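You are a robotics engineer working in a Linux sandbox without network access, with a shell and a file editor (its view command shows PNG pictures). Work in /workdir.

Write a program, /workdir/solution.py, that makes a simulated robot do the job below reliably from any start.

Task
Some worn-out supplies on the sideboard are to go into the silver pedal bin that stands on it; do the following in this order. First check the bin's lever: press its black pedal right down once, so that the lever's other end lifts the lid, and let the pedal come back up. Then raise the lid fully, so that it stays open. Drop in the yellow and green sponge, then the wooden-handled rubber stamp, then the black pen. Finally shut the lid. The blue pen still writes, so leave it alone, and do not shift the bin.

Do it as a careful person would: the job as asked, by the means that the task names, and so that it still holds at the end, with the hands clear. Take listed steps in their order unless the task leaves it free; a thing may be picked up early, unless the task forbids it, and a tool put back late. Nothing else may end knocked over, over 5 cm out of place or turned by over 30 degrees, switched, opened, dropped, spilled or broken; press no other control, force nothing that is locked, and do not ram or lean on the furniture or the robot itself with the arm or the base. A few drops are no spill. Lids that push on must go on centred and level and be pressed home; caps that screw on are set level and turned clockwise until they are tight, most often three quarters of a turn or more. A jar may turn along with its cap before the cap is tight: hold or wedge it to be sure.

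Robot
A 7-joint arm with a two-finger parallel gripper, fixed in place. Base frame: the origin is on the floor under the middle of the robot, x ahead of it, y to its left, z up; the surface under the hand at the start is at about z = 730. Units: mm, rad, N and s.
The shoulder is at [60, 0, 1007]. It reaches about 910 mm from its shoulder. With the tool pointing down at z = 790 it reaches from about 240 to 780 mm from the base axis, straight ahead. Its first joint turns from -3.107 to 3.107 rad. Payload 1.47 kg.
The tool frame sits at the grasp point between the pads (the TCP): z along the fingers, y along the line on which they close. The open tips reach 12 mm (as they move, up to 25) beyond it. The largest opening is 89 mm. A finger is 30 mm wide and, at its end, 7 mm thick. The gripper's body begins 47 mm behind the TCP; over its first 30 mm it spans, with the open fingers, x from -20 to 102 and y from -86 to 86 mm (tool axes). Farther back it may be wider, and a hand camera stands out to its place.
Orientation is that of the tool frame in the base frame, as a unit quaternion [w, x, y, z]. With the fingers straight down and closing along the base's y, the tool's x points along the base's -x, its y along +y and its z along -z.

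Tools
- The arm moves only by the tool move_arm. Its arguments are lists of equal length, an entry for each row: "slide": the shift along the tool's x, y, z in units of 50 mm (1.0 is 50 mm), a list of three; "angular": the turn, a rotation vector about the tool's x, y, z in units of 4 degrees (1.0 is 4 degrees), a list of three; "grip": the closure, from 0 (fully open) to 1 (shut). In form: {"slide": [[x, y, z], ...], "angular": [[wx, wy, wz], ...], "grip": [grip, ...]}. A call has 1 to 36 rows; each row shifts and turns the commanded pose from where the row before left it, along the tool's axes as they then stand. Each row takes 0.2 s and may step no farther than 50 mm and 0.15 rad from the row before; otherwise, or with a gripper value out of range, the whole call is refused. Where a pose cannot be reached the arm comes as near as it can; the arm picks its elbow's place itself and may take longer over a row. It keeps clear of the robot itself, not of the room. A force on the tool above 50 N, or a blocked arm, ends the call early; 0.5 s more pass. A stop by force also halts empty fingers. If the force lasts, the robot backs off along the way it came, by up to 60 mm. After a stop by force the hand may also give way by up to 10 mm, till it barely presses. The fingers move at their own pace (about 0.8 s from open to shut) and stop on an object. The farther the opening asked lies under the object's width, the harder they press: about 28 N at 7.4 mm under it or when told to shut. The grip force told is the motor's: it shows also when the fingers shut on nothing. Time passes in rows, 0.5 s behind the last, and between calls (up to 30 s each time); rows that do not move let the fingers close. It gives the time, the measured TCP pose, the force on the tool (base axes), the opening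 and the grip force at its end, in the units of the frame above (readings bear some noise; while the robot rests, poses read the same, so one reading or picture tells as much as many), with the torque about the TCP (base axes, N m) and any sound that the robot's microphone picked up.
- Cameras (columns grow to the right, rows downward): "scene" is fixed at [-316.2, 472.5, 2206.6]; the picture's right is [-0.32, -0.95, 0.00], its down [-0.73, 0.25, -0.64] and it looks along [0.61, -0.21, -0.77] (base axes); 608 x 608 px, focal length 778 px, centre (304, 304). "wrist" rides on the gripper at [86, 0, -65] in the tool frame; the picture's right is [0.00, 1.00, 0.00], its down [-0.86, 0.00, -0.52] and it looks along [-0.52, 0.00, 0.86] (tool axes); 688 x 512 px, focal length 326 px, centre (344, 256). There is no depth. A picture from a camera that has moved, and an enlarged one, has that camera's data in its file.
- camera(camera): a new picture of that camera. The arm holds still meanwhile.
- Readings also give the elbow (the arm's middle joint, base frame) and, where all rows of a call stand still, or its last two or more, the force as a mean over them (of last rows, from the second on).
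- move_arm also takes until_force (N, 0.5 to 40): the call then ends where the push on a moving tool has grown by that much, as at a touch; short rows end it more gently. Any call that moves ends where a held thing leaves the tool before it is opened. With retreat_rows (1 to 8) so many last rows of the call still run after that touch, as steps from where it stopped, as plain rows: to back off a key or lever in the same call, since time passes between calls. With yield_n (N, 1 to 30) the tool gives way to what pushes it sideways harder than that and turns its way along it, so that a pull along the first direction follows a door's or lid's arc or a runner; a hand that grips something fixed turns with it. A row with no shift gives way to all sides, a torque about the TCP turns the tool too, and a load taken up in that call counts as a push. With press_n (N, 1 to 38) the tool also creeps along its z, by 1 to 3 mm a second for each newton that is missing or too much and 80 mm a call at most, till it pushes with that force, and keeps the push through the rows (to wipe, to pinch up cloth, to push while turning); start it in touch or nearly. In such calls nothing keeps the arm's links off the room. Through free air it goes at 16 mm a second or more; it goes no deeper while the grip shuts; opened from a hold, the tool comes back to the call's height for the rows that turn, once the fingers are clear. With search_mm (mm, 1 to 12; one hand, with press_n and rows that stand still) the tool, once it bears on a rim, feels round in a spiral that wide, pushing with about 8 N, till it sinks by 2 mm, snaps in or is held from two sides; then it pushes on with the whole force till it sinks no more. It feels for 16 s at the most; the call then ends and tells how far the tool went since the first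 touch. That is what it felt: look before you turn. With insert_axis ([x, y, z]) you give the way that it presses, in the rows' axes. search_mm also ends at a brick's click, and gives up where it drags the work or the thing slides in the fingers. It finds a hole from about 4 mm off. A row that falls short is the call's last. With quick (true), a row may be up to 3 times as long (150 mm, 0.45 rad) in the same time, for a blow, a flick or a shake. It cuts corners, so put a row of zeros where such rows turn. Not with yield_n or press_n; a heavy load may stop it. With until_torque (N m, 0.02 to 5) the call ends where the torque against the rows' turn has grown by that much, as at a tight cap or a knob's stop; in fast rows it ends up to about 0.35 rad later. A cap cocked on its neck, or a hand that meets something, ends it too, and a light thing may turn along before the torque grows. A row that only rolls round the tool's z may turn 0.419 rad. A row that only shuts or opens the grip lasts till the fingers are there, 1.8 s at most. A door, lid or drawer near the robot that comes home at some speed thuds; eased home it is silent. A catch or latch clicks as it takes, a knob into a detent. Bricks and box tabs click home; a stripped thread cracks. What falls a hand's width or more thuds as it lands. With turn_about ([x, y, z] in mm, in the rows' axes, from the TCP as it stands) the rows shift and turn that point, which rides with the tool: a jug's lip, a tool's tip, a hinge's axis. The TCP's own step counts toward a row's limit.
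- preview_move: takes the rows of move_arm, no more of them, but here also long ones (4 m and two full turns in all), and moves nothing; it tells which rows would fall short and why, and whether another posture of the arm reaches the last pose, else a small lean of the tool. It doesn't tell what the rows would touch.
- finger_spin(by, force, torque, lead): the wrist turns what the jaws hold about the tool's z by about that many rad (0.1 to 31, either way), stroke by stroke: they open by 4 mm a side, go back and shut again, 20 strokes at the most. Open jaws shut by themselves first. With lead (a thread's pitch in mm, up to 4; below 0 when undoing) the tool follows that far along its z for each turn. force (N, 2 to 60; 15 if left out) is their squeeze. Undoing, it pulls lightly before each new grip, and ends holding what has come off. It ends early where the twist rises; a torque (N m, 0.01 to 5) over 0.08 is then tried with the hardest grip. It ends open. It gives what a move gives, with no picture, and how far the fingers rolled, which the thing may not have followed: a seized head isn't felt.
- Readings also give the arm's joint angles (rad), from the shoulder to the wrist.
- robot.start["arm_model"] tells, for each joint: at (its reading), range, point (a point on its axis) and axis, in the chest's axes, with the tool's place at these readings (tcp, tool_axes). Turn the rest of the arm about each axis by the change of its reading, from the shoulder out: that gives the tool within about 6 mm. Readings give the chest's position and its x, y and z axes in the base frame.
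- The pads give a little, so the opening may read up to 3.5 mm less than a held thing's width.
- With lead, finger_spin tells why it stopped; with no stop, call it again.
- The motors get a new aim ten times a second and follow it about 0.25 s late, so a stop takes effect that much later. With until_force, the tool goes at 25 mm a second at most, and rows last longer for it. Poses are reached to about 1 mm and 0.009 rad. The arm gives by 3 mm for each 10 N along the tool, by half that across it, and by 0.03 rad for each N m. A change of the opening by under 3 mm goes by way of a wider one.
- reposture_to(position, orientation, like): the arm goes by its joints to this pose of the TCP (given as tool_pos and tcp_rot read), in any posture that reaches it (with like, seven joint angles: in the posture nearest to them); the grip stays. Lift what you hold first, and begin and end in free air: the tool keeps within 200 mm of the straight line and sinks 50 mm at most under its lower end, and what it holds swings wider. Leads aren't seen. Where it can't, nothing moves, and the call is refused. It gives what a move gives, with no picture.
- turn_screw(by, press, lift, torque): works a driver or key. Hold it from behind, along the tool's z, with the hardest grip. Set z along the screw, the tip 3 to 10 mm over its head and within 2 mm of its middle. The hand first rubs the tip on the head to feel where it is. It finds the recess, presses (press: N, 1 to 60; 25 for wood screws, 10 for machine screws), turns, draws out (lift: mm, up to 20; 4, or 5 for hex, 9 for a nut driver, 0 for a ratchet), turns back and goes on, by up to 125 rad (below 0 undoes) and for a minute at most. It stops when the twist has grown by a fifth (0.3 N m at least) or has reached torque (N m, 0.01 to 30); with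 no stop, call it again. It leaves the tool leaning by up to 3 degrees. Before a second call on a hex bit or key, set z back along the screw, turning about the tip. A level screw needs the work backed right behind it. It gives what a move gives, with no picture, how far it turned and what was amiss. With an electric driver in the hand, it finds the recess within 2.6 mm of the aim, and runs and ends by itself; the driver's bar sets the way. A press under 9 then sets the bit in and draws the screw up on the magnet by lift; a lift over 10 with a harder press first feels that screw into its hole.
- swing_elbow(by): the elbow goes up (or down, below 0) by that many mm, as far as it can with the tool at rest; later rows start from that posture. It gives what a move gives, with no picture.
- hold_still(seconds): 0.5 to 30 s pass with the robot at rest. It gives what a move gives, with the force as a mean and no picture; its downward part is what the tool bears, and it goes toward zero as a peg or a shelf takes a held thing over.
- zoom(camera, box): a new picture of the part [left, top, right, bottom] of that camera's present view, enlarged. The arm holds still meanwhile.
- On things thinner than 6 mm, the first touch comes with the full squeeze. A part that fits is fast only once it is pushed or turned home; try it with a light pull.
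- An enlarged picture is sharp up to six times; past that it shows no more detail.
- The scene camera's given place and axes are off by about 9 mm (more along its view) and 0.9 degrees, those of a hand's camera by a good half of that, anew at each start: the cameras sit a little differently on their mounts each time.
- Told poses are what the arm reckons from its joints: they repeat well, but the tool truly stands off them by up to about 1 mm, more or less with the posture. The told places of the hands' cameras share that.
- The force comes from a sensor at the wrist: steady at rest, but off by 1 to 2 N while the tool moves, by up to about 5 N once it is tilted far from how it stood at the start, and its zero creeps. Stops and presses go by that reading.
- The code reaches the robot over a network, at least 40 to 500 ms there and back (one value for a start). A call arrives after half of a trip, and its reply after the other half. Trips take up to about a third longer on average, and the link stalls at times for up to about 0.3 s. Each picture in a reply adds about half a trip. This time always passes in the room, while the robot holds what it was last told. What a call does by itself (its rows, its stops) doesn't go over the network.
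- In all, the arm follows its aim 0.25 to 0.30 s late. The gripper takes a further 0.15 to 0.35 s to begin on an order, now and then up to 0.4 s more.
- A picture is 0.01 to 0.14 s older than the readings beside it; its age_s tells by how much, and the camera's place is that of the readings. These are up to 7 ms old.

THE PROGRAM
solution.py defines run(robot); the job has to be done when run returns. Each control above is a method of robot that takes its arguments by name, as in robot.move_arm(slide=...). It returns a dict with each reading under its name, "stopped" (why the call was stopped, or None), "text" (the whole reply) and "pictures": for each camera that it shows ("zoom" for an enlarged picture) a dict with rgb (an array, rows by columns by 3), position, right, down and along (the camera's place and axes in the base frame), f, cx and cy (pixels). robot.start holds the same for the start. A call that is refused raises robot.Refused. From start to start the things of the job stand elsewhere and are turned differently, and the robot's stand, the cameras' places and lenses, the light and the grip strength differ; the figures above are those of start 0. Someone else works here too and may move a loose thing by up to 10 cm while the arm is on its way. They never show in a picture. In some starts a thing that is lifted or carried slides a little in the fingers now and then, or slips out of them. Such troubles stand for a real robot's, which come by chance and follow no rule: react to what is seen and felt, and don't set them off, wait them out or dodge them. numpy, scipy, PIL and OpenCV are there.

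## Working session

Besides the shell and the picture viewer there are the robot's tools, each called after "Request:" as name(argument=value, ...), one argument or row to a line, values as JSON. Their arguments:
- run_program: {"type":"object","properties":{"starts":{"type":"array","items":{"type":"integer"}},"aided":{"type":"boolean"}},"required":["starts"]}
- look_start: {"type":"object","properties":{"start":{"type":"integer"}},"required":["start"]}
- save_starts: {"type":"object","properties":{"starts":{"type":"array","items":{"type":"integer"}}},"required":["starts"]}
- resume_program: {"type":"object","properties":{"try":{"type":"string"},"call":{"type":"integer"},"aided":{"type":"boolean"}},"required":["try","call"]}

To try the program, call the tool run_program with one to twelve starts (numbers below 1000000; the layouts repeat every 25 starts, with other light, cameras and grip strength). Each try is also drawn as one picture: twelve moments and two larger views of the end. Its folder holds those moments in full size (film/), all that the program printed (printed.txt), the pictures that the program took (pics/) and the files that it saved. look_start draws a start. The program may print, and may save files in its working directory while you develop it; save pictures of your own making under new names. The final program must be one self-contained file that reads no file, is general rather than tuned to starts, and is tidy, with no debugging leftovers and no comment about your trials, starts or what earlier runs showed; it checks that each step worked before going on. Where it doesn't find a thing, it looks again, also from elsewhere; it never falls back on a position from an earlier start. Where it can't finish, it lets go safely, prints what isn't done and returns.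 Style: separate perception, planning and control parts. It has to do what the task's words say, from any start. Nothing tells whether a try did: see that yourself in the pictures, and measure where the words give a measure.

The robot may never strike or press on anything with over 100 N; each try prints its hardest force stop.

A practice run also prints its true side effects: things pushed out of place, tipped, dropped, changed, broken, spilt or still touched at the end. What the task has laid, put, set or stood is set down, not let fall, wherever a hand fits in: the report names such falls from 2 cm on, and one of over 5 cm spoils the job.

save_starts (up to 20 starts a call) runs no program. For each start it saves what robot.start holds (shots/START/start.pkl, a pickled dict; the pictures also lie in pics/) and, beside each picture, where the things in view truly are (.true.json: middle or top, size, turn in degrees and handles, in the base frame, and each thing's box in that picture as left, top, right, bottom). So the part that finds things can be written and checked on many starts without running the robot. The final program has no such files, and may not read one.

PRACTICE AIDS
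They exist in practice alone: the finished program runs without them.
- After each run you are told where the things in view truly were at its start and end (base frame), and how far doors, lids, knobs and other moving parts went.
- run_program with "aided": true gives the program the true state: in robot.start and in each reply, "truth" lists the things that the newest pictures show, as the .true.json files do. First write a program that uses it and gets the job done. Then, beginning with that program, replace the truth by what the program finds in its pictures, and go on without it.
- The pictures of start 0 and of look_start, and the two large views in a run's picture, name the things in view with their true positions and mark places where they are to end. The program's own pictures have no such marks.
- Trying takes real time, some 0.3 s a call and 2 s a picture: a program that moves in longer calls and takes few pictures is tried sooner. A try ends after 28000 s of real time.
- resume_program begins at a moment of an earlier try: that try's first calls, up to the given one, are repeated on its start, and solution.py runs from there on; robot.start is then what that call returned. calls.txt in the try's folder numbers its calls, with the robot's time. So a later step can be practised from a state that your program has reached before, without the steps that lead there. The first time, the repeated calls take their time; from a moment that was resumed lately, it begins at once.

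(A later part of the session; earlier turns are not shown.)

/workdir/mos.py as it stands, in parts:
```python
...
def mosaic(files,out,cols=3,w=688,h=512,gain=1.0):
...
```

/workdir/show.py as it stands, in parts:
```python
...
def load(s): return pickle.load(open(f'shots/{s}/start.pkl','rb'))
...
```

```bash
cd /workdir; cat src/c_planning.py
```

```text
# ======================================================================================
# Planning
# ======================================================================================

NEUTRAL_JOINTS = np.array([0.0, -0.5, 0.0, 1.7, 0.0, 1.9, 0.0])
LEAST_CLEARANCE, AMPLE_CLEARANCE = 4.0, 45.0
ROOM_BEHIND_BIN = 196.0       # a bin stands with its back to the wall: nothing goes farther back
CLUTTER_HEIGHT = 110.0        # reckoned with wherever the table is not known to be clear
TRAVEL_HEIGHT = TABLE_Z + BIN_HEIGHT + 110.0
LOOK_HEIGHT = 85.0            # of the hand over a grip, for the last look
TIP_GAP = 1.5                 # between the fingertips and the table
LID_OPENING = 46.0            # of the fingers while they have the lid's tab between them

# Balls round the hand, as x, y, z, radius in the tool frame.
HAND_BALLS = np.array([
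    [0, 0, -250, 42], [0, 0, -210, 44], [0, 0, -170, 42], [0, 15, -125, 38], [0, -15, -125, 38],
    [0, 25, -85, 34], [0, -25, -85, 34], [92, 0, -70, 22], [60, 0, -100, 14], [-48, 0, -105, 26]], float)


@dataclass
class Stroke:
    """Straight moves through some poses. With `touching`, the fingers are meant to meet something."""
    poses: list
    opening: float = FULL_OPENING
    touching: bool = False


@dataclass
class Option:
    """One way to do a step: where it begins, the strokes from there, and how much it is disliked."""
    start: Pose
    strokes: list = field(default_factory=list)
    dislike: float = 0.0
    choice: object = None
    route: list = None


def subdivide(start, poses, step, angle_step):
    """The poses along straight moves from `start` through `poses`, no farther apart than the steps."""
    dense = []
    for goal in poses:
        shift, rotation = goal.place - start.place, turn_between(start.axes, goal.axes)
        count = max(1, int(np.ceil(max(np.linalg.norm(shift) / step, np.linalg.norm(rotation) / angle_step))))
        shares = np.arange(1, count + 1)[:, None] / count
        dense += map(Pose, start.place + shares * shift, start.axes @ turn(shares * rotation))
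        start = goal
    return dense


class Kinematics:
    """The arm's geometry, for many postures at once."""

    def __init__(self, start):
        model, chest = start["arm_model"], np.array(start["chest position"], float)
        self.zero = np.array(model["at"], float)
        self.limits = np.array(model["range"], float)
        self.points = np.array(model["point"], float) + chest
        self.axes = unit(model["axis"])
        self.tcp = np.array(model["tcp"], float) + chest
        self.tool = Rotation.from_matrix(np.array(model["tool_axes"], float).T).as_matrix()
        self.shoulder = self.points[1]

    def forward(self, joints):
        """TCP, tool axes, and a point on and the direction of each joint's axis."""
        rotation, shift = np.tile(np.eye(3), (len(joints), 1, 1)), np.zeros((len(joints), 3))
        points, axes = [], []
        for index, (point, axis) in enumerate(zip(self.points, self.axes)):
            points.append(rotation @ point + shift)
            axes.append(rotation @ axis)
            rotation = rotation @ turn(np.outer(joints[:, index] - self.zero[index], axis))
            shift = points[-1] - rotation @ point
        return rotation @ self.tcp + shift, rotation @ self.tool, np.stack(points, 1), np.stack(axes, 1)

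    def follow(self, joints, place, axes, rounds=3):
        """Move to a pose as the arm does, by the least joint motion. Gives the joints and the miss in mm."""
        for _ in range(rounds):
            tcp, tool, points, joint_axes = self.forward(joints)
            twist = 0.5 * np.cross(tool, axes, axis=1).sum(2)
            error = np.hstack([(place - tcp) / 1000, twist])
            jacobian = np.concatenate([np.cross(joint_axes, tcp[:, None] - points) / 1000, joint_axes], 2)
            gram = jacobian.transpose(0, 2, 1) @ jacobian + 1e-5 * np.eye(6)
            joints = joints + np.clip((jacobian @ np.linalg.solve(gram, error[..., None]))[..., 0], -0.5, 0.5)
        return joints, np.linalg.norm(error * [1000, 1000, 1000, 250, 250, 250], axis=1)

    def arm_balls(self, joints):
        """Balls round the elbow, the forearm and the wrist, as (postures, balls, 4)."""
        _, _, points, axes = self.forward(joints)
        elbow, wrist, forearm, bend = points[:, 3], points[:, 5], axes[:, 4], axes[:, 5]
        balls = [(elbow - 60 * axes[:, 3], 58), (elbow + 60 * axes[:, 3], 58), (wrist + 10 * bend, 44),
                 (wrist - 60 * bend, 42), (wrist - 70 * forearm - 60 * bend, 36)]
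        balls += [(wrist - back * forearm, 52) for back in (130, 190, 250, 310)]
        return np.stack([np.column_stack([centre, np.full(len(centre), radius)]) for centre, radius in balls], 1)


def linkage_balls(opening):
    """Balls round the fingers' links, then the six round the fingers, as (openings, balls, 4)."""
    half, reach, one = opening / 2, tip_reach(opening), np.ones_like(opening)
    sides = (1, -1)
    links = [[0 * one, side * (44 + 0.55 * half), -66 * one, 20 * one] for side in sides]
    links += [[0 * one, side * (half + 16), reach - 52, 19 * one] for side in sides]
    fingers = [[0 * one, side * (half + 3), reach - 28, 15 * one] for side in sides]
    fingers += [[x * one, side * (half + 3), reach - 7, 8 * one] for side in sides for x in (-9, 9)]
    return np.array(links + fingers).transpose(2, 0, 1)


def box_distance(points, low, high):
    outside = np.maximum(np.asarray(low) - points, points - np.asarray(high))
    return np.linalg.norm(np.maximum(outside, 0), axis=-1) + np.minimum(outside.max(-1), 0)


def cylinder_distance(points, radius, bottom, top, bore=None):
    """Distance from an upright cylinder round the origin, or from a tube if it has a bore."""
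    section = np.stack([np.hypot(points[..., 0], points[..., 1]), points[..., 2]], -1)
    return box_distance(section, [-radius if bore is None else bore, bottom], [radius, top])


@dataclass
class Room:
    """What the arm has to keep clear of."""
    bin: Bin
    items: list = field(default_factory=list)
    clear_spots: list = field(default_factory=list)
    pedal_top: float = PEDAL_TOP

    def distance(self, points, hollow=False):
        """From the bin, its lid and the items. `hollow` lets the hand into the open bin."""
        local, on_lid = self.bin.frame.to_local(points), self.bin.lid_frame().to_local(points)
        on_disc = on_lid + [HINGE[0], 0, 0]
        distances = [
            cylinder_distance(local, BIN_RADIUS + 2, -100, BIN_HEIGHT, BIN_RADIUS - 12 if hollow else None),
            box_distance(local, [0, -PEDAL_HALF_WIDTH, -100], [PEDAL_FAR, PEDAL_HALF_WIDTH, self.pedal_top]),
            cylinder_distance(on_disc, BIN_RADIUS + 1, LID_UNDERSIDE, LID_EDGE_TOP),
            cylinder_distance(on_disc, BIN_RADIUS - 30, LID_UNDERSIDE, LID_DOME_TOP),
            box_distance(on_lid, [TAB_NEAR, -TAB_HALF_WIDTH, TAB_BOTTOM], [TAB_FAR, TAB_HALF_WIDTH, TAB_TOP])]
        for item in self.items:
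            corners = np.vstack(item.rest.parts)
            distances.append(box_distance(item.frame.to_local(points), corners.min(0), corners.max(0)))
        return np.min(distances, 0)

    def wall_distance(self, points):
        return self.bin.frame.to_local(points)[..., 0] + ROOM_BEHIND_BIN

    def clutter_distance(self, points):
        """From whatever may stand beside the stretch of table that the job's things lie on."""
        across = self.bin.frame.to_local(points)[..., 1]
        known = [-BIN_RADIUS, BIN_RADIUS] + [self.bin.frame.to_local(spot)[1] for spot in self.clear_spots]
        inside = np.minimum(across - min(known), max(known) - across) + 120.0
        above = points[..., 2] - TABLE_Z - CLUTTER_HEIGHT
        return np.hypot(np.maximum(inside, 0), np.maximum(above, 0)) + np.minimum(np.maximum(inside, above), 0)


def crowding(clearance):
    """Cost of passing near something, infinite where it is too near."""
    shortfall = np.clip(1 - clearance / AMPLE_CLEARANCE, 0, None)
    return np.where(clearance < LEAST_CLEARANCE, np.inf, 20 * shortfall ** 2)


class Planner:
    """Picks, among the options for a step, the one that the arm can do with most room to spare."""

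    def __init__(self, kinematics, home):
        self.kinematics = kinematics
        self.home = home

    def rank(self, joints, pose, opening, options, room, load=None, keep=36):
        """The options that can be done, best first, each with a route from `pose`. `load` are balls in the hand."""
        tracks = [self._track(option.start, [Stroke([option.start], opening)] + option.strokes)
                  for option in options]
        costs = self._hand_cost(self._stack(tracks), room, load) + [option.dislike for option in options]
        costs += self._reach_cost(tracks)
        shortlist = [options[index] for index in np.argsort(costs)[:keep] if np.isfinite(costs[index])]
        plans = [replace(option, route=route) for option in shortlist
                 for route in self._routes(pose, option.start, room)]
        if not plans:
            return []
        tracks = self._stack([self._track(pose, [Stroke(plan.route, opening)] + plan.strokes) for plan in plans])
        costs = self._hand_cost(tracks, room, load) + [plan.dislike for plan in plans]
        fit = np.flatnonzero(np.isfinite(costs))
        if len(fit):
            costs[fit] += self._arm_cost(joints, [values[fit] for values in tracks], room)
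        return [replace(plans[index], dislike=costs[index]) for index in np.argsort(costs) if np.isfinite(costs[index])]

    def neutral(self):
        """A pose at the home place, and joints for it that are far from all their limits."""
        outward = unit((self.home - self.kinematics.shoulder) * [1, 1, 0])
        joints = NEUTRAL_JOINTS + np.arctan2(outward[1], outward[0]) * np.eye(7)[0]
        return Pose(self.home, tool_axes(-UP, np.cross(outward, UP))), joints

    def _routes(self, start, goal, room):
        """Ways from one pose to another: straight, over the top, round the front, by the home place."""
        top = max(start.place[2], goal.place[2], TRAVEL_HEIGHT)
        before_bin = room.bin.frame.to_base([BIN_RADIUS + 170, 0, 0])
        before_bin[2] = max(start.place[2], goal.place[2])
        over = [np.append(pose.place[:2], top) for pose in (start, goal)]
        swing = np.cross(start.axes[:, 2], goal.axes[:, 2])
        swing *= np.arctan2(np.linalg.norm(swing), start.axes[:, 2] @ goal.axes[:, 2]) / (np.linalg.norm(swing) + 1e-12)
        roll = turn_between(turn(swing) @ start.axes, goal.axes)[2]
        rolls = [roll] if abs(roll) < 1.0 else [roll, roll - np.sign(roll) * 2 * np.pi]
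        for vias, roll in itertools.product(([], over, [before_bin], [self.home]), rolls):
            corners = np.array([start.place, *vias, goal.place])
            lengths = np.cumsum(np.append(0, np.linalg.norm(np.diff(corners, axis=0), axis=1) + 1e-3))
            shares = np.union1d(lengths / lengths[-1], np.linspace(0, 1, 2 + int(abs(roll) * 1.5)))[1:, None]
            places = np.column_stack([np.interp(shares[:, 0] * lengths[-1], lengths, axis) for axis in corners.T])
            yield list(map(Pose, places, turn(shares * swing) @ start.axes @ turn(shares * roll * UP)))

    @staticmethod
    def _track(pose, strokes):
        samples = []
        for stroke in strokes:
            samples += [(sample.place, sample.axes, stroke.opening, stroke.touching)
                        for sample in subdivide(pose, stroke.poses, 30.0, 0.2)]
            pose = stroke.poses[-1]
        return samples

    @staticmethod
    def _stack(tracks):
        length = max(map(len, tracks))
        padded = [track + track[-1:] * (length - len(track)) for track in tracks]
        return [np.array([[sample[part] for sample in track] for track in padded]) for part in range(4)]

    def _reach_cost(self, tracks):
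        """Rough cost of stretching the arm out or folding it up, from where the wrist has to be."""
        places, axes, _, _ = self._stack(tracks)
        to_wrist = places - 247 * axes[..., 2] - self.kinematics.shoulder
        along = np.sum(to_wrist * axes[..., 2], -1)
        aside = np.sqrt(np.maximum(np.sum(to_wrist ** 2, -1) - along ** 2, 0))
        stretch, fold = np.hypot(along, aside - 76).max(1), np.hypot(along, aside).min(1)
        cost = np.clip((stretch - 590) / 25, 0, None) ** 2 + np.clip((260 - fold) / 30, 0, None) ** 2
        return np.where(stretch > 648, np.inf, cost)

    def _hand_cost(self, tracks, room, load):
        places, axes, openings, touching = tracks
        links = linkage_balls(openings.ravel()).reshape(*openings.shape, -1, 4)
        rigid = HAND_BALLS if load is None else np.vstack([load, HAND_BALLS])
        balls = np.concatenate([np.broadcast_to(rigid, (*openings.shape, *rigid.shape)), links], 2)
        centres = places[:, :, None] + balls[..., :3] @ axes.transpose(0, 1, 3, 2)
        radii = balls[..., 3]
        in_bin = touching[..., None] & (load is not None)
        things = np.where(in_bin, room.distance(centres, hollow=True), room.distance(centres)) - radii
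        table = centres[..., 2] - TABLE_Z - radii
        base = np.linalg.norm((centres - self.kinematics.shoulder) * [1, 1, 0], axis=-1) - 90 - radii
        base = np.where(centres[..., 2] < self.kinematics.shoulder[2] + 200, base, np.inf)
        clearance = np.minimum(np.minimum(things, table + 10), base)
        if load is None:
            clearance[..., -6:] = np.where(touching[..., None], np.inf, clearance[..., -6:])
        clearance = np.minimum(clearance, room.wall_distance(centres) - radii + 10)
        clutter = np.clip(1 - (room.clutter_distance(centres) - radii) / 20, 0, 3).max((1, 2))
        nearest = clearance.min(2)
        return crowding(nearest.min(1)) + crowding(nearest).mean(1) + 3 * clutter

    def _arm_cost(self, joints, tracks, room):
        places, axes, _, _ = tracks
        joints = np.tile(joints, (len(places), 1))
        low, high = self.kinematics.limits.T
        travel, jerk, miss = np.zeros((3, len(places)))
        margin, clearance = np.full((2, len(places)), np.inf)
        for index in range(places.shape[1]):
            before = joints
            joints, missed = self.kinematics.follow(joints, places[:, index], axes[:, index])
            moved = np.abs(joints - before)
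            travel, jerk, miss = travel + moved.sum(1), np.maximum(jerk, moved.max(1)), np.maximum(miss, missed)
            margin = np.minimum(margin, np.minimum(joints - low, high - joints).min(1))
            balls = self.kinematics.arm_balls(joints)
            centres = balls[..., :3]
            distance = np.min([room.distance(centres), room.wall_distance(centres), room.clutter_distance(centres)], 0)
            clearance = np.minimum(clearance, (distance - balls[..., 3]).min(1))
        awkward = np.abs(joints - NEUTRAL_JOINTS)[:, [2, 4]].sum(1)
        cost = (crowding(clearance - 5) + 0.12 * travel + 0.5 * awkward + 20 * np.clip(jerk - 0.3, 0, None)
                + 8 * np.clip(1 - margin / 0.35, 0, None) ** 2)
        return np.where((miss > 1.5) | (margin < 0.04), np.inf, cost)


def leanings(direction, angles, count):
    """Directions that lean from `direction` by the given degrees, to `count` sides; with the lean in degrees."""
    across = unit(np.cross(direction, [0.31, 0.95, 0.0]))
    for angle in angles:
        for side in np.linspace(0, 2 * np.pi, count if angle else 1, endpoint=False):
            yield turn(turn(direction * side) @ across * np.radians(angle)) @ direction, angle


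def look_options(target, direction, distance, leans=(0, 15, 30)):
    """Poses in which the hand's camera has `target` in the middle of its picture."""
    camera = tool_axes(CAMERA_VIEW, np.array([0.0, 1.0, 0.0]))
    options = []
    for view, lean in leanings(unit(direction), leans, 6):
        for roll in np.linspace(0, 2 * np.pi, 8, endpoint=False):
            axes = tool_axes(view, np.array([0.31, 0.95, 0.0])) @ turn(UP * roll) @ camera.T
            pose = Pose(target - view * distance - axes @ CAMERA_PLACE, axes)
            options.append(Option(pose, dislike=lean / 6 + 2 * (1 + axes[2, 2])))
    return options


def pedal_pose(bin_, axes, height):
    """The pose with the shut fingers' lowest edge `height` over the pedal's tread."""
    corners = box_corners([-FINGER_HALF_WIDTH, -7, tip_reach(0.0)], [FINGER_HALF_WIDTH, 7, tip_reach(0.0)]) @ axes.T
    lowest = corners[np.argsort(corners[:, 2])[:4]].mean(0)
    lowest[2] = corners[:, 2].min()
    return Pose(bin_.frame.to_base([PEDAL_FAR - 19, 0, PEDAL_TOP + height]) - lowest, axes)


def pedal_option(bin_, axes, dislike=0.0):
    over, down = pedal_pose(bin_, axes, 12.0), pedal_pose(bin_, axes, -PEDAL_TRAVEL)
    start = over.backed_off(LOOK_HEIGHT)
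    return Option(start, [Stroke([over, down, over, start], 0.0, touching=True)], dislike, axes)


def pedal_options(bin_):
    """The hand leans back from the bin, which stands right behind the pedal."""
    options = []
    for lean, swing, roll in itertools.product((20, 27, 34), (-25, 0, 25), (0, 90, 180, 270)):
        away = heading(bin_.yaw + np.radians(swing))
        pointing = -UP * np.cos(np.radians(lean)) - away * np.sin(np.radians(lean))
        axes = tool_axes(pointing, away) @ turn(UP * np.radians(roll))
        options.append(pedal_option(bin_, axes, lean / 10 + abs(swing) / 25))
    return options


@dataclass(frozen=True)
class LidHold:
    """How the open fingers keep the lid's tab loosely between them all along its arc.

    `around` is how far to the tab's side the hand stands, and `under` how far it comes from beneath the
    lid, each in degrees with the lid shut and with it open. `flip` puts the camera on the other side.
    """
    around: tuple
    under: tuple
    flip: int

    def pose(self, bin_, angle):
        """The pose in which the lower finger bears the lid at `angle`."""
        share = np.clip(angle / LID_OPEN, 0, 1)
        around, under = (np.radians(np.interp(share, [0, 1], ends)) for ends in (self.around, self.under))
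        inward = -heading(around)
        pointing = inward * np.cos(under) + UP * np.sin(under)
        upper = tool_axes(pointing, UP)[:, 1]
        tip = np.array([TAB_FAR - 13 + 6 * np.sin(around) ** 4, (TAB_HALF_WIDTH - 15) * np.sin(around), TAB_BOTTOM])
        tip += inward * LID_OPENING * max(np.sin(under), 0) + UP * 13 * min(np.tan(under), 0)
        tcp = tip + upper * LID_OPENING / 2 - pointing * tip_reach(LID_OPENING)
        lid = bin_.lid_frame(angle)
        return Pose(lid.to_base(tcp), lid.axes @ tool_axes(pointing, self.flip * UP))


LID_SLACK = np.radians(2.2)       # the lower finger keeps this far from the lid on its way in and out
LID_STANDOFF = 70.0


def lid_option(bin_, hold, goal, dislike=0.0):
    """Go in at the tab, take the lid from where it is to `goal`, and come out."""
    first = bin_.lid - LID_SLACK
    last = goal if goal > bin_.lid else goal - LID_SLACK
    count = 2 + int(abs(last - first) / np.radians(5))
    arc = [hold.pose(bin_, angle) for angle in np.linspace(first, last, count)]
    free = hold.pose(bin_, goal - LID_SLACK)
    strokes = [Stroke(poses, LID_OPENING, touching=True)
               for poses in (arc[:1], arc[1:], [free, free.backed_off(LID_STANDOFF)])]
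    return Option(arc[0].backed_off(LID_STANDOFF), strokes, dislike, hold)


def lid_options(bin_, goal):
    options = []
    for side, flip in itertools.product((1, -1), (1, -1)):
        for shut_around, open_around, shut_under, open_under in itertools.product(
                (0, 20, 40), (30, 60, 90, 105), (-10, -25), (35, 45)):
            hold = LidHold((side * shut_around, side * open_around), (shut_under, open_under), flip)
            options.append(lid_option(bin_, hold, goal, shut_around / 30 + (open_under - 35) / 20))
    return options


@dataclass(frozen=True)
class Grip:
    """How the hand stands to an item, in degrees: turned about the vertical, then leaning about its y and x."""
    yaw: float
    lean_y: float
    lean_x: float

    def opening(self, item):
        askew = 0.0 if item.rest.any_way_round else abs(np.tan(np.radians(self.yaw)))
        return min(FULL_OPENING, item.rest.grip_width + 28.0 + 2 * FINGER_HALF_WIDTH * askew)

    def pose(self, item):
        """The pose for gripping, with the fingertips no lower than just over the table."""
        yaw, lean_y, lean_x = np.radians([self.yaw, self.lean_y, self.lean_x])
        axes = tool_axes(-UP, heading(item.yaw + yaw + np.pi / 2)) @ turn([0, lean_y, 0]) @ turn([lean_x, 0, 0])
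        half, reach = self.opening(item) / 2 + 5, tip_reach(max(item.rest.grip_width - 15, 18.0))
        pose = Pose(item.frame.to_base([0, 0, item.rest.grip_height]), axes).backed_off(reach - item.rest.grip_depth)
        tips = pose.to_base(box_corners([-FINGER_HALF_WIDTH, -half, reach], [FINGER_HALF_WIDTH, half, reach]))
        return pose.backed_off(max(0.0, TABLE_Z + TIP_GAP - tips[:, 2].min()) / -axes[2, 2])


def grip_option(item, grip, dislike=0.0):
    pose = grip.pose(item)
    start = pose.backed_off(LOOK_HEIGHT)
    return Option(start, [Stroke([pose.backed_off(45), pose, start], grip.opening(item), touching=True)], dislike, grip)


def grip_options(item):
    """Things that lie flat need both fingertips near the table, so the hand hardly leans across them."""
    thin = item.rest.grip_width < 20
    if item.rest.any_way_round:
        yaws, leans_x, lean_x_scale = [(yaw, 0) for yaw in range(0, 360, 30)], (0, -15, 15), 12
    else:
        yaws = list(itertools.product((0, 180), (0, -15, 15, -30, 30) if thin else (0,)))
        leans_x, lean_x_scale = ((0, -5, 5, -10, 10), 3) if thin else ((0, -8, 8, -16, 16, -24, 24), 7)
    return [grip_option(item, Grip(yaw + askew, lean_y, lean_x),
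                        (askew / 15) ** 2 + (lean_y / 17) ** 2 + (lean_x / lean_x_scale) ** 2)
            for (yaw, askew), lean_y, lean_x in itertools.product(yaws, (0, -12, 12, -24, 24, -36, 36, -48, 48), leans_x)]


def load_balls(item, grip):
    """Balls round a held item, in the tool frame."""
    points = grip.to_local(item.points)
    return np.column_stack([points, np.full(len(points), 4.0)])[::max(1, len(points) // 16)]


def drop_option(bin_, axes, load, opening, dislike=0.0):
    """Lower the held thing into the middle of the bin's mouth, and come back up."""
    held = load[:, :3] @ axes.T
    middle = (held.min(0) + held.max(0)) / 2
    inside = Pose(bin_.mouth + 8 * bin_.front - middle * [1, 1, 0] - 10 * UP, axes)
    start = inside.shifted(UP * (55 - held[:, 2].min()))
    return Option(start, [Stroke([inside, start], opening + 25, touching=True)], dislike, axes)


def drop_options(bin_, load, opening):
    return [drop_option(bin_, tool_axes(pointing, heading(yaw)), load, opening, lean / 12)
            for pointing, lean in leanings(-UP, (0, 14, 28, 42), 8)
            for yaw in bin_.yaw + np.linspace(0, 2 * np.pi, 8, endpoint=False)]
```

```bash
cd /workdir; cat src/d_control.py src/e_job.py src/b_truth.py
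```

```text
# ======================================================================================
# Control
# ======================================================================================

ROWS_PER_CALL = 36
TRAVEL_STEP, CARRY_STEP, NEAR_STEP, FEEL_STEP = 36.0, 24.0, 14.0, 2.5      # mm in a row of 0.2 s


class Arm:
    """Turns poses into rows, and keeps track of the pose that the robot was last told."""

    def __init__(self, robot):
        self.robot = robot
        self.reading = robot.start
        self.aim = self.pose
        self.opening = FULL_OPENING

    @property
    def pose(self):
        w, x, y, z = self.reading["tcp_rot"]
        return Pose(np.array(self.reading["tool_pos"], float), Rotation.from_quat([x, y, z, w]).as_matrix())

    @property
    def joints(self):
        return np.array(self.reading["joint angles"], float)

    @property
    def width(self):
        return self.reading["width"]

    def look(self, camera="wrist"):
        picture = self.robot.camera(camera=camera)["pictures"][camera]
        return View.of(picture, self.pose if camera == "wrist" else None, self.width)

    def can_follow(self, poses):
        """Asks the robot whether it can go through the poses, which also covers keeping clear of itself."""
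        picks = np.unique(np.linspace(0, len(poses) - 1, ROWS_PER_CALL).round().astype(int))
        try:
            reply = self.robot.preview_move(**self._rows([poses[index] for index in picks]))
        except self.robot.Refused:
            return False
        return "would fall short" not in reply

    def move(self, poses, step, until_force=None, loaded=False):
        """Go through the poses. Gives None on arrival, else why the arm stopped.

        With `loaded`, the tool bears on something, so it may rightly stand off its aim.
        """
        guard = {} if until_force is None else {"until_force": until_force}
        dense = subdivide(self.aim, poses, step, min(0.14, step / 150))
        for first in range(0, len(dense), ROWS_PER_CALL):
            part = dense[first:first + ROWS_PER_CALL]
            self.reading = self.robot.move_arm(**self._rows(part), **guard)
            self.aim = part[-1]
            miss = np.linalg.norm(self.pose.place - self.aim.place)
            twist = np.linalg.norm(turn_between(self.aim.axes, self.pose.axes))
            stopped = self.reading["stopped"]
            if stopped or (not loaded and (miss > 2.5 or twist > 0.015)):
                self.aim = self.pose
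            if stopped or (not loaded and (miss > 12 or twist > 0.06)):
                return stopped or "the arm fell short"
        return None

    def set_opening(self, opening):
        if opening != self.opening:
            self.opening = opening
            self.reading = self.robot.move_arm(**self._rows([self.aim]))

    def rest(self, seconds=0.5):
        self.reading = self.robot.hold_still(seconds=seconds)

    def reposture(self, pose, joints):
        x, y, z, w = Rotation.from_matrix(pose.axes).as_quat().tolist()
        try:
            self.reading = self.robot.reposture_to(
                position=pose.place.tolist(), orientation=[w, x, y, z], like=joints.tolist())
        except self.robot.Refused:
            return
        self.aim = self.pose

    def _rows(self, poses):
        pairs = list(zip([self.aim] + poses[:-1], poses))
        return {"slide": [(before.to_local(after.place) / 50).tolist() for before, after in pairs],
                "angular": [(np.degrees(turn_between(before.axes, after.axes)) / 4).tolist() for before, after in pairs],
                "grip": [float(np.clip(1 - self.opening / FULL_OPENING, 0, 1))] * len(poses)}


# ======================================================================================
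# The job
# ======================================================================================

TRIES = 6


class Job:
    def __init__(self, robot):
        self.arm = Arm(robot)
        self.eyes = Eyes(robot)
        self.planner = Planner(Kinematics(robot.start), self.arm.pose.place)
        self.bin = None
        self.items = {}
        self.clear_spots = []

    def room(self, without=None):
        return Room(self.bin, [item for name, item in self.items.items() if name != without], self.clear_spots)

    def plan(self, options, room, load=None):
        for plan in self.planner.rank(self.arm.joints, self.arm.aim, self.arm.opening, options, room, load)[:8]:
            if self.arm.can_follow(plan.route + [pose for stroke in plan.strokes for pose in stroke.poses]):
                print('plan',plan.choice if not isinstance(plan.choice,np.ndarray) else plan.choice.T.round(2).tolist(),round(plan.dislike,1),len(plan.route))
                return plan
            print('preview says no')
        raise JobFailed('no plan')

    def go(self, options, room, load=None):
        plan=self.plan(options,room,load)
        st=self.arm.move(plan.route, TRAVEL_STEP if load is None else CARRY_STEP)
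        self.log('go',st)
        return plan,st

    def log(self,tag,st=None):
        r=self.arm.reading
        print(tag,'t',r['time_s'],'p',r['tool_pos'],'miss',(self.arm.pose.place-self.arm.aim.place).round(1),'F',r['contact_force'],'w',r['width'],r['grasp_force'],'J',np.round(r['joint angles'],2),'stop',st,r.get('heard'))

    def run(self):
        arm=self.arm
        self.bin=self.eyes.bin(); 
        for n in RESTS: self.items[n]=self.eyes.item(n)
        self.clear_spots=[i.frame.place for i in self.items.values()]
        arm.reposture(*self.planner.neutral()); self.log('neutral')
        b=self.bin
        self.go(look_options(b.frame.to_base([130,0,200]),-b.front*0.8-UP,400),self.room()); self.eyes.snap(arm,'look')
        self.go(look_options(b.frame.to_base([130,0,260]),-b.front*1.5-UP,300),self.room()); self.eyes.snap(arm,'look2')
        arm.set_opening(0.0)
        plan,_=self.go(pedal_options(b),replace(self.room(),pedal_top=PEDAL_TOP-PEDAL_TRAVEL)); self.eyes.snap(arm,'pedal')
        axes=plan.choice
        arm.move([pedal_pose(b,axes,12)],NEAR_STEP); self.log('over'); self.eyes.snap(arm,'pedal_up','scene')
        st=arm.move([pedal_pose(b,axes,-8)],1.5,until_force=4); self.log('touch',st); z0=arm.pose.place[2]
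        st=arm.move([arm.aim.shifted(-17*UP)],FEEL_STEP,until_force=20,loaded=True); self.log('down',st)
        st=arm.move([arm.aim.shifted(-20*UP)],1.5,until_force=5,loaded=True); self.log('bottom',st); print('travel',z0-arm.pose.place[2]); self.eyes.snap(arm,'pedal_down','scene')
        arm.move([pedal_pose(b,axes,6)],1.5); self.log('up')
        arm.move([plan.start],NEAR_STEP); self.eyes.snap(arm,'pedal_after')
        self.lid(LID_OPEN)
        for n in RESTS:
            for k in range(3):
                arm.set_opening(FULL_OPENING)
                it=self.items[n]=self.eyes.item(n)
                if it is None: break
                plan,_=self.go(grip_options(it),self.room(n)); self.eyes.snap(arm,'grip '+n)
                it2=self.eyes.item(n)
                if np.linalg.norm(it2.frame.place-it.frame.place)>5: print('MOVED',it.frame.place,it2.frame.place); continue
                s=plan.strokes[0]; arm.set_opening(s.opening)
                arm.move(s.poses[:1],NEAR_STEP)
                st=arm.move([s.poses[1].backed_off(-5 if n==PEN else 0)],4,until_force=4); self.log('at',st); print('   vs planned',arm.pose.place-s.poses[1].place)
                if st: arm.move([arm.aim.backed_off(2.0)],2); self.log('back')
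                self.eyes.snap(arm,'at '+n)
                grip=arm.pose
                arm.set_opening(0.0); self.log('shut')
                st=arm.move(s.poses[2:],NEAR_STEP); self.log('lift',st); self.eyes.snap(arm,'held '+n)
                if st or arm.width<3: continue
                load=load_balls(it,grip); w=arm.width
                plan,st=self.go(drop_options(self.bin,load,it.rest.grip_width),self.room(n),load); self.eyes.snap(arm,'over '+n)
                if st or arm.width<3: continue
                s=plan.strokes[0]
                st=arm.move(s.poses[:1],NEAR_STEP); self.log('in',st)
                arm.set_opening(s.opening); self.log('open'); arm.move(s.poses[1:],NEAR_STEP); self.log('out'); self.eyes.snap(arm,'dropped '+n)
                del self.items[n]
                break
        self.lid(0.0)
        self.go([Option(self.planner.neutral()[0])],self.room())

    def lid(self,goal):
        arm=self.arm
        arm.set_opening(LID_OPENING)
        plan,_=self.go(lid_options(self.bin,goal),self.room()); self.eyes.snap(arm,'lid_before')
        for s,step in zip(plan.strokes,(5,5,8)):
            st=arm.move(s.poses,step,until_force=8); self.log('lid',st); self.eyes.snap(arm,'lid_stroke')
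        self.bin=replace(self.bin,lid=goal)


def run(robot):
    Job(robot).run()
import pickle
class View:
    @staticmethod
    def of(picture,pose,width): return picture
class Eyes:
    def __init__(s,robot):
        s.robot=robot; s.T={}; s.n=0; s.take(robot.start); s.b=None
    def take(s,rep):
        for t in rep['truth']:
            if t['name']=='pen':
                if 'pen' in s.T and np.linalg.norm(np.subtract(t['centre'],s.T['pen']['centre']))>150: continue
                if 'pen' not in s.T and np.linalg.norm(np.subtract(t['centre'][:2],[u for u in rep['truth'] if u['name']=='pedal'][0]['centre'][:2]))>250: continue
            s.T[t['name']]=t
    def snap(s,arm,tag,camera='wrist'):
        rep=s.robot.camera(camera=camera); s.take(rep); s.n+=1
        pickle.dump(dict(tag=tag,camera=camera,picture=rep['pictures'][camera],reading={k:v for k,v in arm.reading.items() if k not in('pictures','truth')},truth=dict(s.T),seen=rep['truth']),open('v%02d.pkl'%s.n,'wb'))
        print('   snap',s.n,tag,'lid',s.T['pedal bin lid']['now'],'pedal',s.T['pedal']['now'],'bin',s.T['pedal bin']['centre'],s.T['pedal bin']['yaw'],s.T['pedal bin']['tilt'])
    def bin(s):
        t=s.T['pedal bin']; return Bin(t['centre'][0],t['centre'][1],np.radians(t['yaw']-90))
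    def item(s,n):
        t=s.T[{PEN:'pen'}.get(n,n)]
        if n==SPONGE:
            c=np.array(t['corners']); d=c[2]-c[1]; yaw=np.arctan2(d[1],d[0])
        else: yaw=np.radians(t['yaw'])
        return Item(n,RESTS[n][0],t['centre'][0],t['centre'][1],yaw)
```

```bash
cd /workdir; ls runs/007_start3 runs/007_start3/film; cut -c1-230 runs/007_start3/printed.txt; cat show.py geo.py mos.py fake.py
```

```text
runs/007_start3:
calls.txt
film
film.png
pics
printed.txt
solution.py
v01.pkl
v02.pkl
v03.pkl
v04.pkl
v05.pkl
v06.pkl
v07.pkl
v08.pkl
v09.pkl
v10.pkl
v11.pkl
v12.pkl
v13.pkl
v14.pkl
v15.pkl
v16.pkl
v17.pkl
v18.pkl
v19.pkl
v20.pkl
v21.pkl
v22.pkl
v23.pkl
v24.pkl
v25.pkl
v26.pkl
v27.pkl
v28.pkl
v29.pkl

runs/007_start3/film:
00_0s.png
01_21s.png
02_30s.png
03_50s.png
04_66s.png
05_86s.png
06_98s.png
07_122s.png
08_140s.png
09_167s.png
10_190s.png
11_224s.png
neutral t 3.6 p [326.5, 4.8, 1230.0] miss [0. 0. 0.] F [0.0, 0.0, 0.0] w 89.0 0.0 J [ 0.02 -0.54  0.    1.76  0.    1.92  0.  ] stop None None
plan None 0.5 5
go t 10.3 p [252.6, 290.8, 1188.6] miss [-0.4  0.7  0.1] F [0.2, -0.7, 0.1] w 89.0 0.1 J [ 0.92 -0.51  0.07  1.92 -0.02  1.54 -1.96] stop None None
   snap 1 look lid -0.0 pedal -0.0 bin [540.0, 300.0, 902.0] -90.0 0
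plan None 0.6 1
go t 12.8 p [265.1, 292.8, 1133.3] miss [-0.4 -0.  -0.5] F [0.8, -1.1, -0.4] w 89.0 0.1 J [ 0.9  -0.65  0.19  2.25 -0.23  1.24 -1.9 ] stop None None
   snap 2 look2 lid -0.0 pedal -0.0 bin [540.0, 300.0, 902.0] -90.0 0
plan [[-0.83, -0.0, -0.56], [-0.0, 1.0, -0.0], [0.56, 0.0, -0.83]] 12.6 1
go t 18.3 p [331.5, 301.1, 884.7] miss [-1.8  1.1 -0.3] F [-0.2, -1.1, -0.3] w 0.0 22.4 J [ 0.61 -0.25  0.37  2.66 -0.85  0.53 -1.44] stop None None
   snap 3 pedal lid -0.0 pedal -0.0 bin [540.0, 300.0, 902.0] -90.0 0
over t 20.8 p [378.9, 300.4, 813.7] miss [-2.   0.4 -0.8] F [-0.3, -1.4, -0.1] w 0.0 22.4 J [ 0.49  0.08  0.35  2.53 -1.35  0.46 -1.08] stop None None
   snap 4 pedal_up lid -0.0 pedal -0.0 bin [540.0, 300.0, 902.0] -90.0 0
touch t 24.1 p [378.4, 300.6, 802.5] miss [0. 0. 0.] F [-0.4, -1.2, 0.6] w 0.0 21.9 J [ 0.49  0.12  0.35  2.52 -1.42  0.46 -1.02] stop stopped in row 11: the force on the tool changed by as much as was asked; the commanded pose no
down t 26.2 p [378.3, 300.5, 790.9] miss [-0.1 -0.1  5.4] F [-4.3, -4.3, 11.9] w 0.0 22.0 J [ 0.5   0.16  0.34  2.51 -1.48  0.47 -0.96] stop None None
bottom t 29.7 p [379.1, 300.6, 774.0] miss [0. 0. 0.] F [-1.2, -1.8, 2.7] w 0.0 22.3 J [ 0.5   0.22  0.33  2.49 -1.56  0.48 -0.88] stop stopped in row 14: the force on the tool changed by as much as was asked; the commanded pose n
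travel 28.5
   snap 5 pedal_down lid 66.8 pedal 6.4 bin [540.0, 300.0, 902.0] -90.0 0
up t 35.6 p [380.8, 300.6, 809.1] miss [-0.1  0.6  0.6] F [-0.1, -1.2, -0.6] w 0.0 22.8 J [ 0.49  0.1   0.35  2.52 -1.39  0.47 -1.05] stop None thud
   snap 6 pedal_after lid -0.0 pedal -0.0 bin [540.0, 300.0, 902.0] -90.0 0
plan LidHold(around=(0, 30), under=(-25, 45), flip=1) 7.3 4
go t 45.6 p [324.8, 299.7, 1120.2] miss [-1.7 -0.3  1.5] F [0.2, -3.1, -0.3] w 46.7 0.0 J [ 0.33 -0.9   0.74  2.58 -0.65  0.69 -0.13] stop None None
   snap 7 lid_before lid -0.0 pedal -0.0 bin [540.0, 300.0, 902.0] -90.0 0
lid t 49.5 p [389.8, 300.8, 1092.5] miss [-1.2  0.8  0.9] F [-0.2, -2.9, 0.1] w 46.7 0.1 J [ 0.1  -0.75  0.78  2.57 -0.85  0.49  0.01] stop None None
   snap 8 lid_stroke lid -0.0 pedal -0.0 bin [540.0, 300.0, 902.0] -90.0 0
lid t 72.3 p [681.6, 287.8, 1341.8] miss [-0.1 -0.1  0.9] F [0.6, -2.7, 0.6] w 46.7 0.1 J [ 0.44  0.36 -0.04  0.88  0.08  1.06 -0.94] stop None None
   snap 9 lid_stroke lid 94.0 pedal -0.0 bin [540.0, 300.0, 902.0] -90.0 0
lid t 76.6 p [626.2, 263.3, 1389.3] miss [0.3 0.5 1.3] F [0.5, -2.0, 0.5] w 46.7 0.0 J [ 0.44  0.19 -0.03  0.97  0.07  1.13 -0.94] stop None None
   snap 10 lid_stroke lid 94.0 pedal -0.0 bin [540.0, 300.0, 902.0] -90.0 0
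plan Grip(yaw=0, lean_y=-12, lean_x=0) 2.2 5
go t 85.9 p [391.3, 87.8, 842.2] miss [0. 0. 0.] F [0.2, -0.1, 0.0] w 89.0 0.0 J [ 0.67 -0.35 -0.46  2.83 -0.45  0.47 -2.53] stop None None
   snap 11 grip sponge lid 94.0 pedal -0.0 bin [540.0, 300.0, 902.0] -90.0 0
at t 91.7 p [407.3, 89.7, 758.0] miss [-0.1 -0.3 -0. ] F [-0.2, -0.5, 0.2] w 89.0 0.1 J [ 0.7   0.08 -0.46  2.81 -0.27  0.07 -2.63] stop None None
   vs planned [-0.14434416 -0.3        -0.02341542]
   snap 12 at sponge lid 94.0 pedal -0.0 bin [540.0, 300.0, 902.0] -90.0 0
shut t 95.6 p [409.1, 91.0, 761.2] miss [1.7 1.  3.2] F [-1.4, -1.0, 8.1] w 26.2 20.3 J [ 0.7   0.07 -0.47  2.8  -0.3   0.07 -2.61] stop None None
lift t 97.8 p [389.5, 89.7, 840.6] miss [-0.3 -0.3 -0.6] F [0.1, -0.7, -0.3] w 21.8 25.6 J [ 0.66 -0.35 -0.43  2.83 -0.45  0.46 -2.52] stop None None
   snap 13 held sponge lid 94.0 pedal -0.0 bin [540.0, 300.0, 902.0] -90.0 0
plan [[-1.0, 0.0, 0.0], [0.0, 1.0, 0.0], [0.0, 0.0, -1.0]] 1.6 2
go t 105.7 p [531.3, 301.2, 1159.0] miss [-0.6  1.5  1.6] F [0.0, 0.3, 0.3] w 21.8 25.8 J [ 0.7   0.41 -0.2   0.95  0.08  1.78 -2.61] stop None None
   snap 14 over sponge lid 94.0 pedal -0.0 bin [540.0, 300.0, 902.0] -90.0 0
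in t 108.2 p [531.9, 300.6, 1065.2] miss [0.  0.9 0.2] F [0.2, 0.2, -0.1] w 21.8 26.1 J [ 0.71  0.29 -0.18  1.4   0.05  1.45 -2.6 ] stop None None
open t 110.2 p [531.9, 300.2, 1064.9] miss [ 0.   0.5 -0.1] F [0.1, 0.2, 0.1] w 85.1 0.0 J [ 0.71  0.29 -0.18  1.4   0.05  1.45 -2.6 ] stop None thud
out t 112.3 p [531.4, 300.8, 1157.1] miss [-0.5  1.1 -0.3] F [-0.3, 0.1, -0.4] w 85.1 0.0 J [ 0.71  0.41 -0.23  0.95  0.09  1.78 -2.62] stop None None
   snap 15 dropped sponge lid 94.0 pedal -0.0 bin [540.0, 300.0, 902.0] -90.0 0
plan Grip(yaw=60, lean_y=-12, lean_x=15) 3.8 7
go t 121.9 p [554.3, 61.7, 874.1] miss [ 0.4  0.3 -0. ] F [0.7, -0.1, 0.5] w 89.0 0.1 J [ 0.23  0.24 -0.24  2.04  0.48  0.97  0.25] stop None None
   snap 16 grip rubber stamp lid 94.0 pedal -0.0 bin [540.0, 300.0, 902.0] -90.0 0
at t 128.4 p [550.9, 89.2, 794.0] miss [0.8 0.2 0.2] F [0.8, -0.1, 0.6] w 60.2 0.0 J [ 0.24  0.39 -0.18  2.09  0.59  0.78  0.18] stop None None
   vs planned [0.76646806 0.17364301 0.1656318 ]
   snap 17 at rubber stamp lid 94.0 pedal -0.0 bin [540.0, 300.0, 902.0] -90.0 0
shut t 130.5 p [551.0, 89.2, 794.2] miss [0.9 0.2 0.4] F [0.7, 0.3, 0.9] w 30.1 28.4 J [ 0.24  0.39 -0.18  2.09  0.59  0.78  0.18] stop None None
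lift t 132.8 p [553.8, 61.7, 874.5] miss [-0.1  0.3  0.4] F [0.8, 0.1, 0.1] w 30.1 28.3 J [ 0.22  0.24 -0.23  2.04  0.48  0.97  0.25] stop None None
   snap 18 held rubber stamp lid 94.0 pedal -0.0 bin [540.0, 300.0, 902.0] -90.0 0
plan [[-0.0, 1.0, 0.0], [1.0, 0.0, 0.0], [0.0, 0.0, -1.0]] 1.4 6
go t 140.3 p [526.3, 289.0, 1173.8] miss [-0.2  1.5  0.5] F [0.1, 0.1, -0.2] w 30.1 28.0 J [ 0.49  0.39  0.1   0.92 -0.04  1.83 -0.99] stop None None
   snap 19 over rubber stamp lid 94.0 pedal -0.0 bin [540.0, 300.0, 902.0] -90.0 0
in t 143.0 p [527.4, 288.7, 1066.2] miss [0.9 1.2 1.2] F [0.0, 0.2, 0.1] w 30.1 27.7 J [ 0.53  0.25  0.03  1.45 -0.01  1.44 -1.  ] stop None None
open t 144.6 p [527.3, 288.5, 1065.9] miss [0.8 1.  0.9] F [0.0, 0.2, -0.1] w 57.6 0.0 J [ 0.53  0.25  0.03  1.45 -0.01  1.44 -1.  ] stop None thud
out t 146.9 p [526.5, 288.6, 1173.2] miss [-0.   1.1 -0.1] F [0.0, 0.0, -0.1] w 57.6 0.1 J [ 0.53  0.39  0.04  0.92 -0.02  1.82 -1.  ] stop None None
   snap 20 dropped rubber stamp lid 94.0 pedal -0.0 bin [540.0, 300.0, 902.0] -90.0 0
plan Grip(yaw=30, lean_y=24, lean_x=0) 10.2 5
go t 154.5 p [370.1, 516.5, 836.8] miss [0. 0. 0.] F [-0.3, 0.0, -0.7] w 88.3 0.0 J [ 1.01  0.81  0.23  1.26 -0.5   1.4   2.41] stop None None
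   snap 21 grip black pen lid 94.0 pedal -0.0 bin [540.0, 300.0, 902.0] -90.0 0
at t 161.2 p [386.5, 482.5, 756.3] miss [ 0.1 -0.5  0.4] F [-0.7, -0.2, -0.5] w 55.7 0.0 J [ 0.96  0.84  0.19  1.44 -0.53  1.18  2.44] stop None None
   vs planned [ 1.16322051 -2.30898565 -4.13960304]
   snap 22 at black pen lid 94.0 pedal -0.0 bin [540.0, 300.0, 902.0] -90.0 0
shut t 163.3 p [386.4, 483.5, 758.9] miss [0.  0.5 3. ] F [-2.1, -0.7, 3.7] w 9.9 28.3 J [ 0.96  0.83  0.19  1.44 -0.53  1.18  2.44] stop None None
lift t 165.5 p [368.0, 514.8, 839.0] miss [-0.1  0.1  0.9] F [-0.6, -0.3, -0.7] w 9.9 28.2 J [ 1.02  0.79  0.21  1.28 -0.48  1.39  2.4 ] stop None None
   snap 23 held black pen lid 94.0 pedal -0.0 bin [540.0, 300.0, 902.0] -90.0 0
plan [[0.71, -0.71, 0.0], [-0.71, -0.71, 0.0], [0.0, 0.0, -1.0]] 1.2 2
go t 173.8 p [531.7, 300.2, 1171.2] miss [-0.7  0.8  2. ] F [0.0, 0.3, -0.5] w 9.9 28.0 J [ 0.56  0.46  0.01  0.83 -0.01  1.86  1.36] stop None None
   snap 24 over black pen lid 94.0 pedal -0.0 bin [540.0, 300.0, 902.0] -90.0 0
in t 176.7 p [531.7, 300.4, 1067.5] miss [0. 0. 0.] F [-0.9, 0.2, -0.4] w 9.9 28.2 J [ 0.56  0.29  0.01  1.39 -0.01  1.46  1.36] stop None None
open t 178.3 p [532.4, 299.7, 1067.6] miss [ 0.7 -0.7  0.1] F [-0.2, 0.1, -0.1] w 34.9 0.0 J [ 0.56  0.29  0.01  1.38 -0.    1.47  1.35] stop None thud
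out t 180.7 p [532.9, 299.1, 1168.9] miss [ 0.5 -0.3 -0.3] F [0.0, 0.6, 0.0] w 34.9 0.1 J [ 0.56  0.45  0.01  0.85 -0.01  1.84  1.35] stop None None
   snap 25 dropped black pen lid 94.0 pedal -0.0 bin [540.0, 300.0, 902.0] -90.0 0
plan LidHold(around=(0, 90), under=(-25, 35), flip=1) 10.5 4
go t 189.8 p [639.7, 212.4, 1350.2] miss [ 0.1  1.2 -0.1] F [1.4, -2.4, 1.7] w 46.1 0.0 J [ 1.93 -0.74 -1.21  1.77  0.35  0.26 -1.03] stop None None
   snap 26 lid_before lid 94.0 pedal -0.0 bin [540.0, 300.0, 902.0] -90.0 0
lid t 193.9 p [678.8, 269.7, 1347.3] miss [0.5 0.2 0.4] F [1.6, -2.8, 1.8] w 46.1 0.1 J [ 2.26 -0.69 -1.44  1.59  0.34  0.22 -1.02] stop None None
   snap 27 lid_stroke lid 94.0 pedal -0.0 bin [540.0, 300.0, 902.0] -90.0 0
lid t 215.6 p [392.6, 299.8, 1091.8] miss [ 1.6 -0.2  0.2] F [-0.2, -2.2, -0.5] w 46.1 0.1 J [ 0.34 -0.61  0.6   2.54 -1.09  0.64  0.17] stop None None
   snap 28 lid_stroke lid -0.0 pedal -0.0 bin [540.0, 300.0, 902.0] -90.0 0
lid t 219.7 p [327.5, 300.3, 1119.0] miss [1.  0.3 0.3] F [-0.4, -2.3, -0.1] w 46.1 0.1 J [ 0.53 -0.76  0.6   2.56 -0.88  0.81  0.04] stop None None
   snap 29 lid_stroke lid -0.0 pedal -0.0 bin [540.0, 300.0, 902.0] -90.0 0
plan None 0.7 5
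go t 224.3 p [327.8, 4.7, 1230.1] miss [ 0.8 -0.1  0.3] F [-0.4, 0.4, -0.2] w 46.1 0.1 J [ 0.3  -0.54 -0.16  1.75 -0.08  1.93  0.12] stop None None
import pickle, json, sys, numpy as np, cv2
def load(s): return pickle.load(open(f'shots/{s}/start.pkl','rb'))
def truth(s):
    t={}
    for c in ('scene','wrist'):
        for th in json.load(open(f'shots/{s}/pics/000_{c}.true.json'))['things']: t.setdefault(th['name'],th)
    return t
if __name__=='__main__':
    for s in range(20):
        d=load(s); t=truth(s)
        print(s, d['tool_pos'], d['tcp_rot'], d['chest position'], d['joint angles'], d['scene']['position'] if 'scene' in d else d['pictures']['scene']['position'])
        for n,th in sorted(t.items()):
            print('   ',n,{k:v for k,v in th.items() if k not in('name','box','moves','tilt','now')})
import json, numpy as np, cv2
def cam(path):
    c=json.load(open(path+'.json')); c={k:(np.array(v) if isinstance(v,list) else v) for k,v in c.items()}; c['rgb']=cv2.imread(path+'.png')[:,:,::-1].copy(); return c
def ray(c,u,v): return c['along']+c['right']*(u-c['cx'])/c['f']+c['down']*(v-c['cy'])/c['f']
def atz(c,u,v,z):
    d=ray(c,u,v); return c['position']+d*(z-c['position'][2])/d[2]
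def proj(c,P):
    d=np.asarray(P,float)-c['position']; z=d@c['along']; return np.stack([c['cx']+c['f']*(d@c['right'])/z,c['cy']+c['f']*(d@c['down'])/z],-1)
def tri(*obs):
    A=np.zeros((3,3));b=np.zeros(3)
    for c,u,v in obs:
        d=ray(c,u,v); d/=np.linalg.norm(d); M=np.eye(3)-np.outer(d,d); A+=M; b+=M@c['position']
    return np.linalg.solve(A,b).round(1)
import sys, cv2, numpy as np
def mosaic(files,out,cols=3,w=688,h=512,gain=1.0):
    ims=[]
    for f in files:
        im=cv2.imread(f) if isinstance(f,str) else f
        s=min(w/im.shape[1],h/im.shape[0]); im=cv2.resize(im,None,fx=s,fy=s,interpolation=cv2.INTER_AREA if s<1 else cv2.INTER_CUBIC)
        im=np.clip(255*(im/255.)**(1/gain),0,255).astype(np.uint8)
        c=np.zeros((h,w,3),np.uint8); c[:im.shape[0],:im.shape[1]]=im[:h,:w]
        if isinstance(f,str): cv2.putText(c,f.split('/')[-1][:-4],(5,20),0,0.6,(0,255,255),1)
        ims.append(c)
    while len(ims)%cols: ims.append(np.zeros((h,w,3),np.uint8))
    cv2.imwrite(out,np.vstack([np.hstack(ims[i:i+cols]) for i in range(0,len(ims),cols)]))
if __name__=='__main__':
    import argparse
    ap=argparse.ArgumentParser(); ap.add_argument('files',nargs='+'); ap.add_argument('-c',type=int,default=3); ap.add_argument('-w',type=int,default=688); ap.add_argument('-H',type=int,default=512); ap.add_argument('-g',type=float,default=1.3); ap.add_argument('-o',default='my/m.png')
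    a=ap.parse_args(); mosaic(a.files,a.o,a.c,a.w,a.H,a.g)
"""Offline check of the planner: runs the step sequence on kinematics only."""
import sys, time, numpy as np, pickle
exec(open('src/a_common.py').read()); exec(open('src/c_planning.py').read())
np.set_printoptions(precision=2,suppress=True,linewidth=200)
st=pickle.load(open('shots/0/start.pkl','rb')); K=Kinematics(st)
STANDS={0:(540,300,180,[327,4,1229]),1:(590,250,180,[325,-28,1229]),23:(640,250,180,[430,-51,1229]),4:(735,42,135,[326,26,1229]),6:(665,-170,135,[421,96,1229])}
def run(x,y,yaw,home,shift=None,verbose=True):
    b=Bin(x,y,np.radians(yaw)); pl=Planner(K,np.array(home,float)); pose,q=pl.neutral()
    q=K.follow(q[None],pose.place[None],pose.axes[None],20)[0][0]
    def item(n,l,a,i):
        p=b.frame.to_base([*l,0])+(0 if shift is None else shift[i]); return Item(n,RESTS[n][0],p[0],p[1],b.yaw+np.radians(a))
    items=[item(SPONGE,(130,210),0,0),item(STAMP,(-10,210),90,1),item(PEN,(149,-175),90,2)]
    room=Room(b,list(items),[i.frame.place for i in items]); S=dict(q=q,pose=pose,ok=True)
    def do(tag,opts,opening,load=None):
        t=time.time(); r=pl.rank(S['q'],S['pose'],opening,opts(),room,load)
        if not r:
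            S['pose'],q=pl.neutral(); S['q']=K.follow(q[None],S['pose'].place[None],S['pose'].axes[None],20)[0][0]
            r=pl.rank(S['q'],S['pose'],opening,opts(),room,load); tag+='(N)'
        if not r: print('   ',tag,'NONE'); S['ok']=False; return None
        p=r[0]
        for s in Planner._track(S['pose'],[Stroke(p.route)]+p.strokes): S['q']=K.follow(S['q'][None],s[0][None],s[1][None])[0][0]
        S['pose']=Pose(s[0],s[1])
        if verbose or '(N)' in tag or p.dislike>25: print('   ',tag,len(r),'cost %.1f'%p.dislike,'z',p.start.axes[:,2],'x',p.start.axes[:,0],p.choice if not isinstance(p.choice,np.ndarray) else '','q',S['q'],'%.1fs'%(time.time()-t))
        return p
    do('look',lambda:look_options(b.frame.to_base([130,0,200]),-b.front*0.8-UP,400),88.7)
    room.pedal_top=18; do("pedal",lambda:pedal_options(b),0.); room.pedal_top=44
    do('open',lambda:lid_options(room.bin,LID_OPEN),46.); room.bin=replace(b,lid=LID_OPEN)
    for it in items:
        room.items.remove(it)
        p=do('grip '+it.name,lambda:grip_options(it),88.7)
        if p is None: continue
        load=load_balls(it,p.strokes[0].poses[1])
        do('drop',lambda:drop_options(room.bin,load,it.rest.grip_width),it.rest.grip_width,load)
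    do('shut',lambda:lid_options(room.bin,0.),46.)
    return S['ok']
if __name__=='__main__':
    for s,a in STANDS.items():
        print(s); run(*a)
```

```bash
cd /workdir; cat > pk.py <<'E'
import pickle,sys,cv2,numpy as np
from mos import mosaic
def L(run,i): return pickle.load(open(f'runs/{run}/v{i:02d}.pkl','rb'))
if __name__=='__main__':
    run=sys.argv[1]; ims=[]
    for i in map(int,sys.argv[2].split(',')):
        d=L(run,i); im=np.ascontiguousarray(d['picture']['rgb'][:,:,::-1]); cv2.putText(im,f"{i} {d['tag']}",(5,20),0,0.7,(0,255,255),2); ims.append(im)
    mosaic(ims,'my/m.png',int(sys.argv[3]) if len(sys.argv)>3 else 3,gain=1.2)
E
python3 pk.py 007_start3 1,2,3,6,7,8,9,10,26
```

```text
(no output)
```

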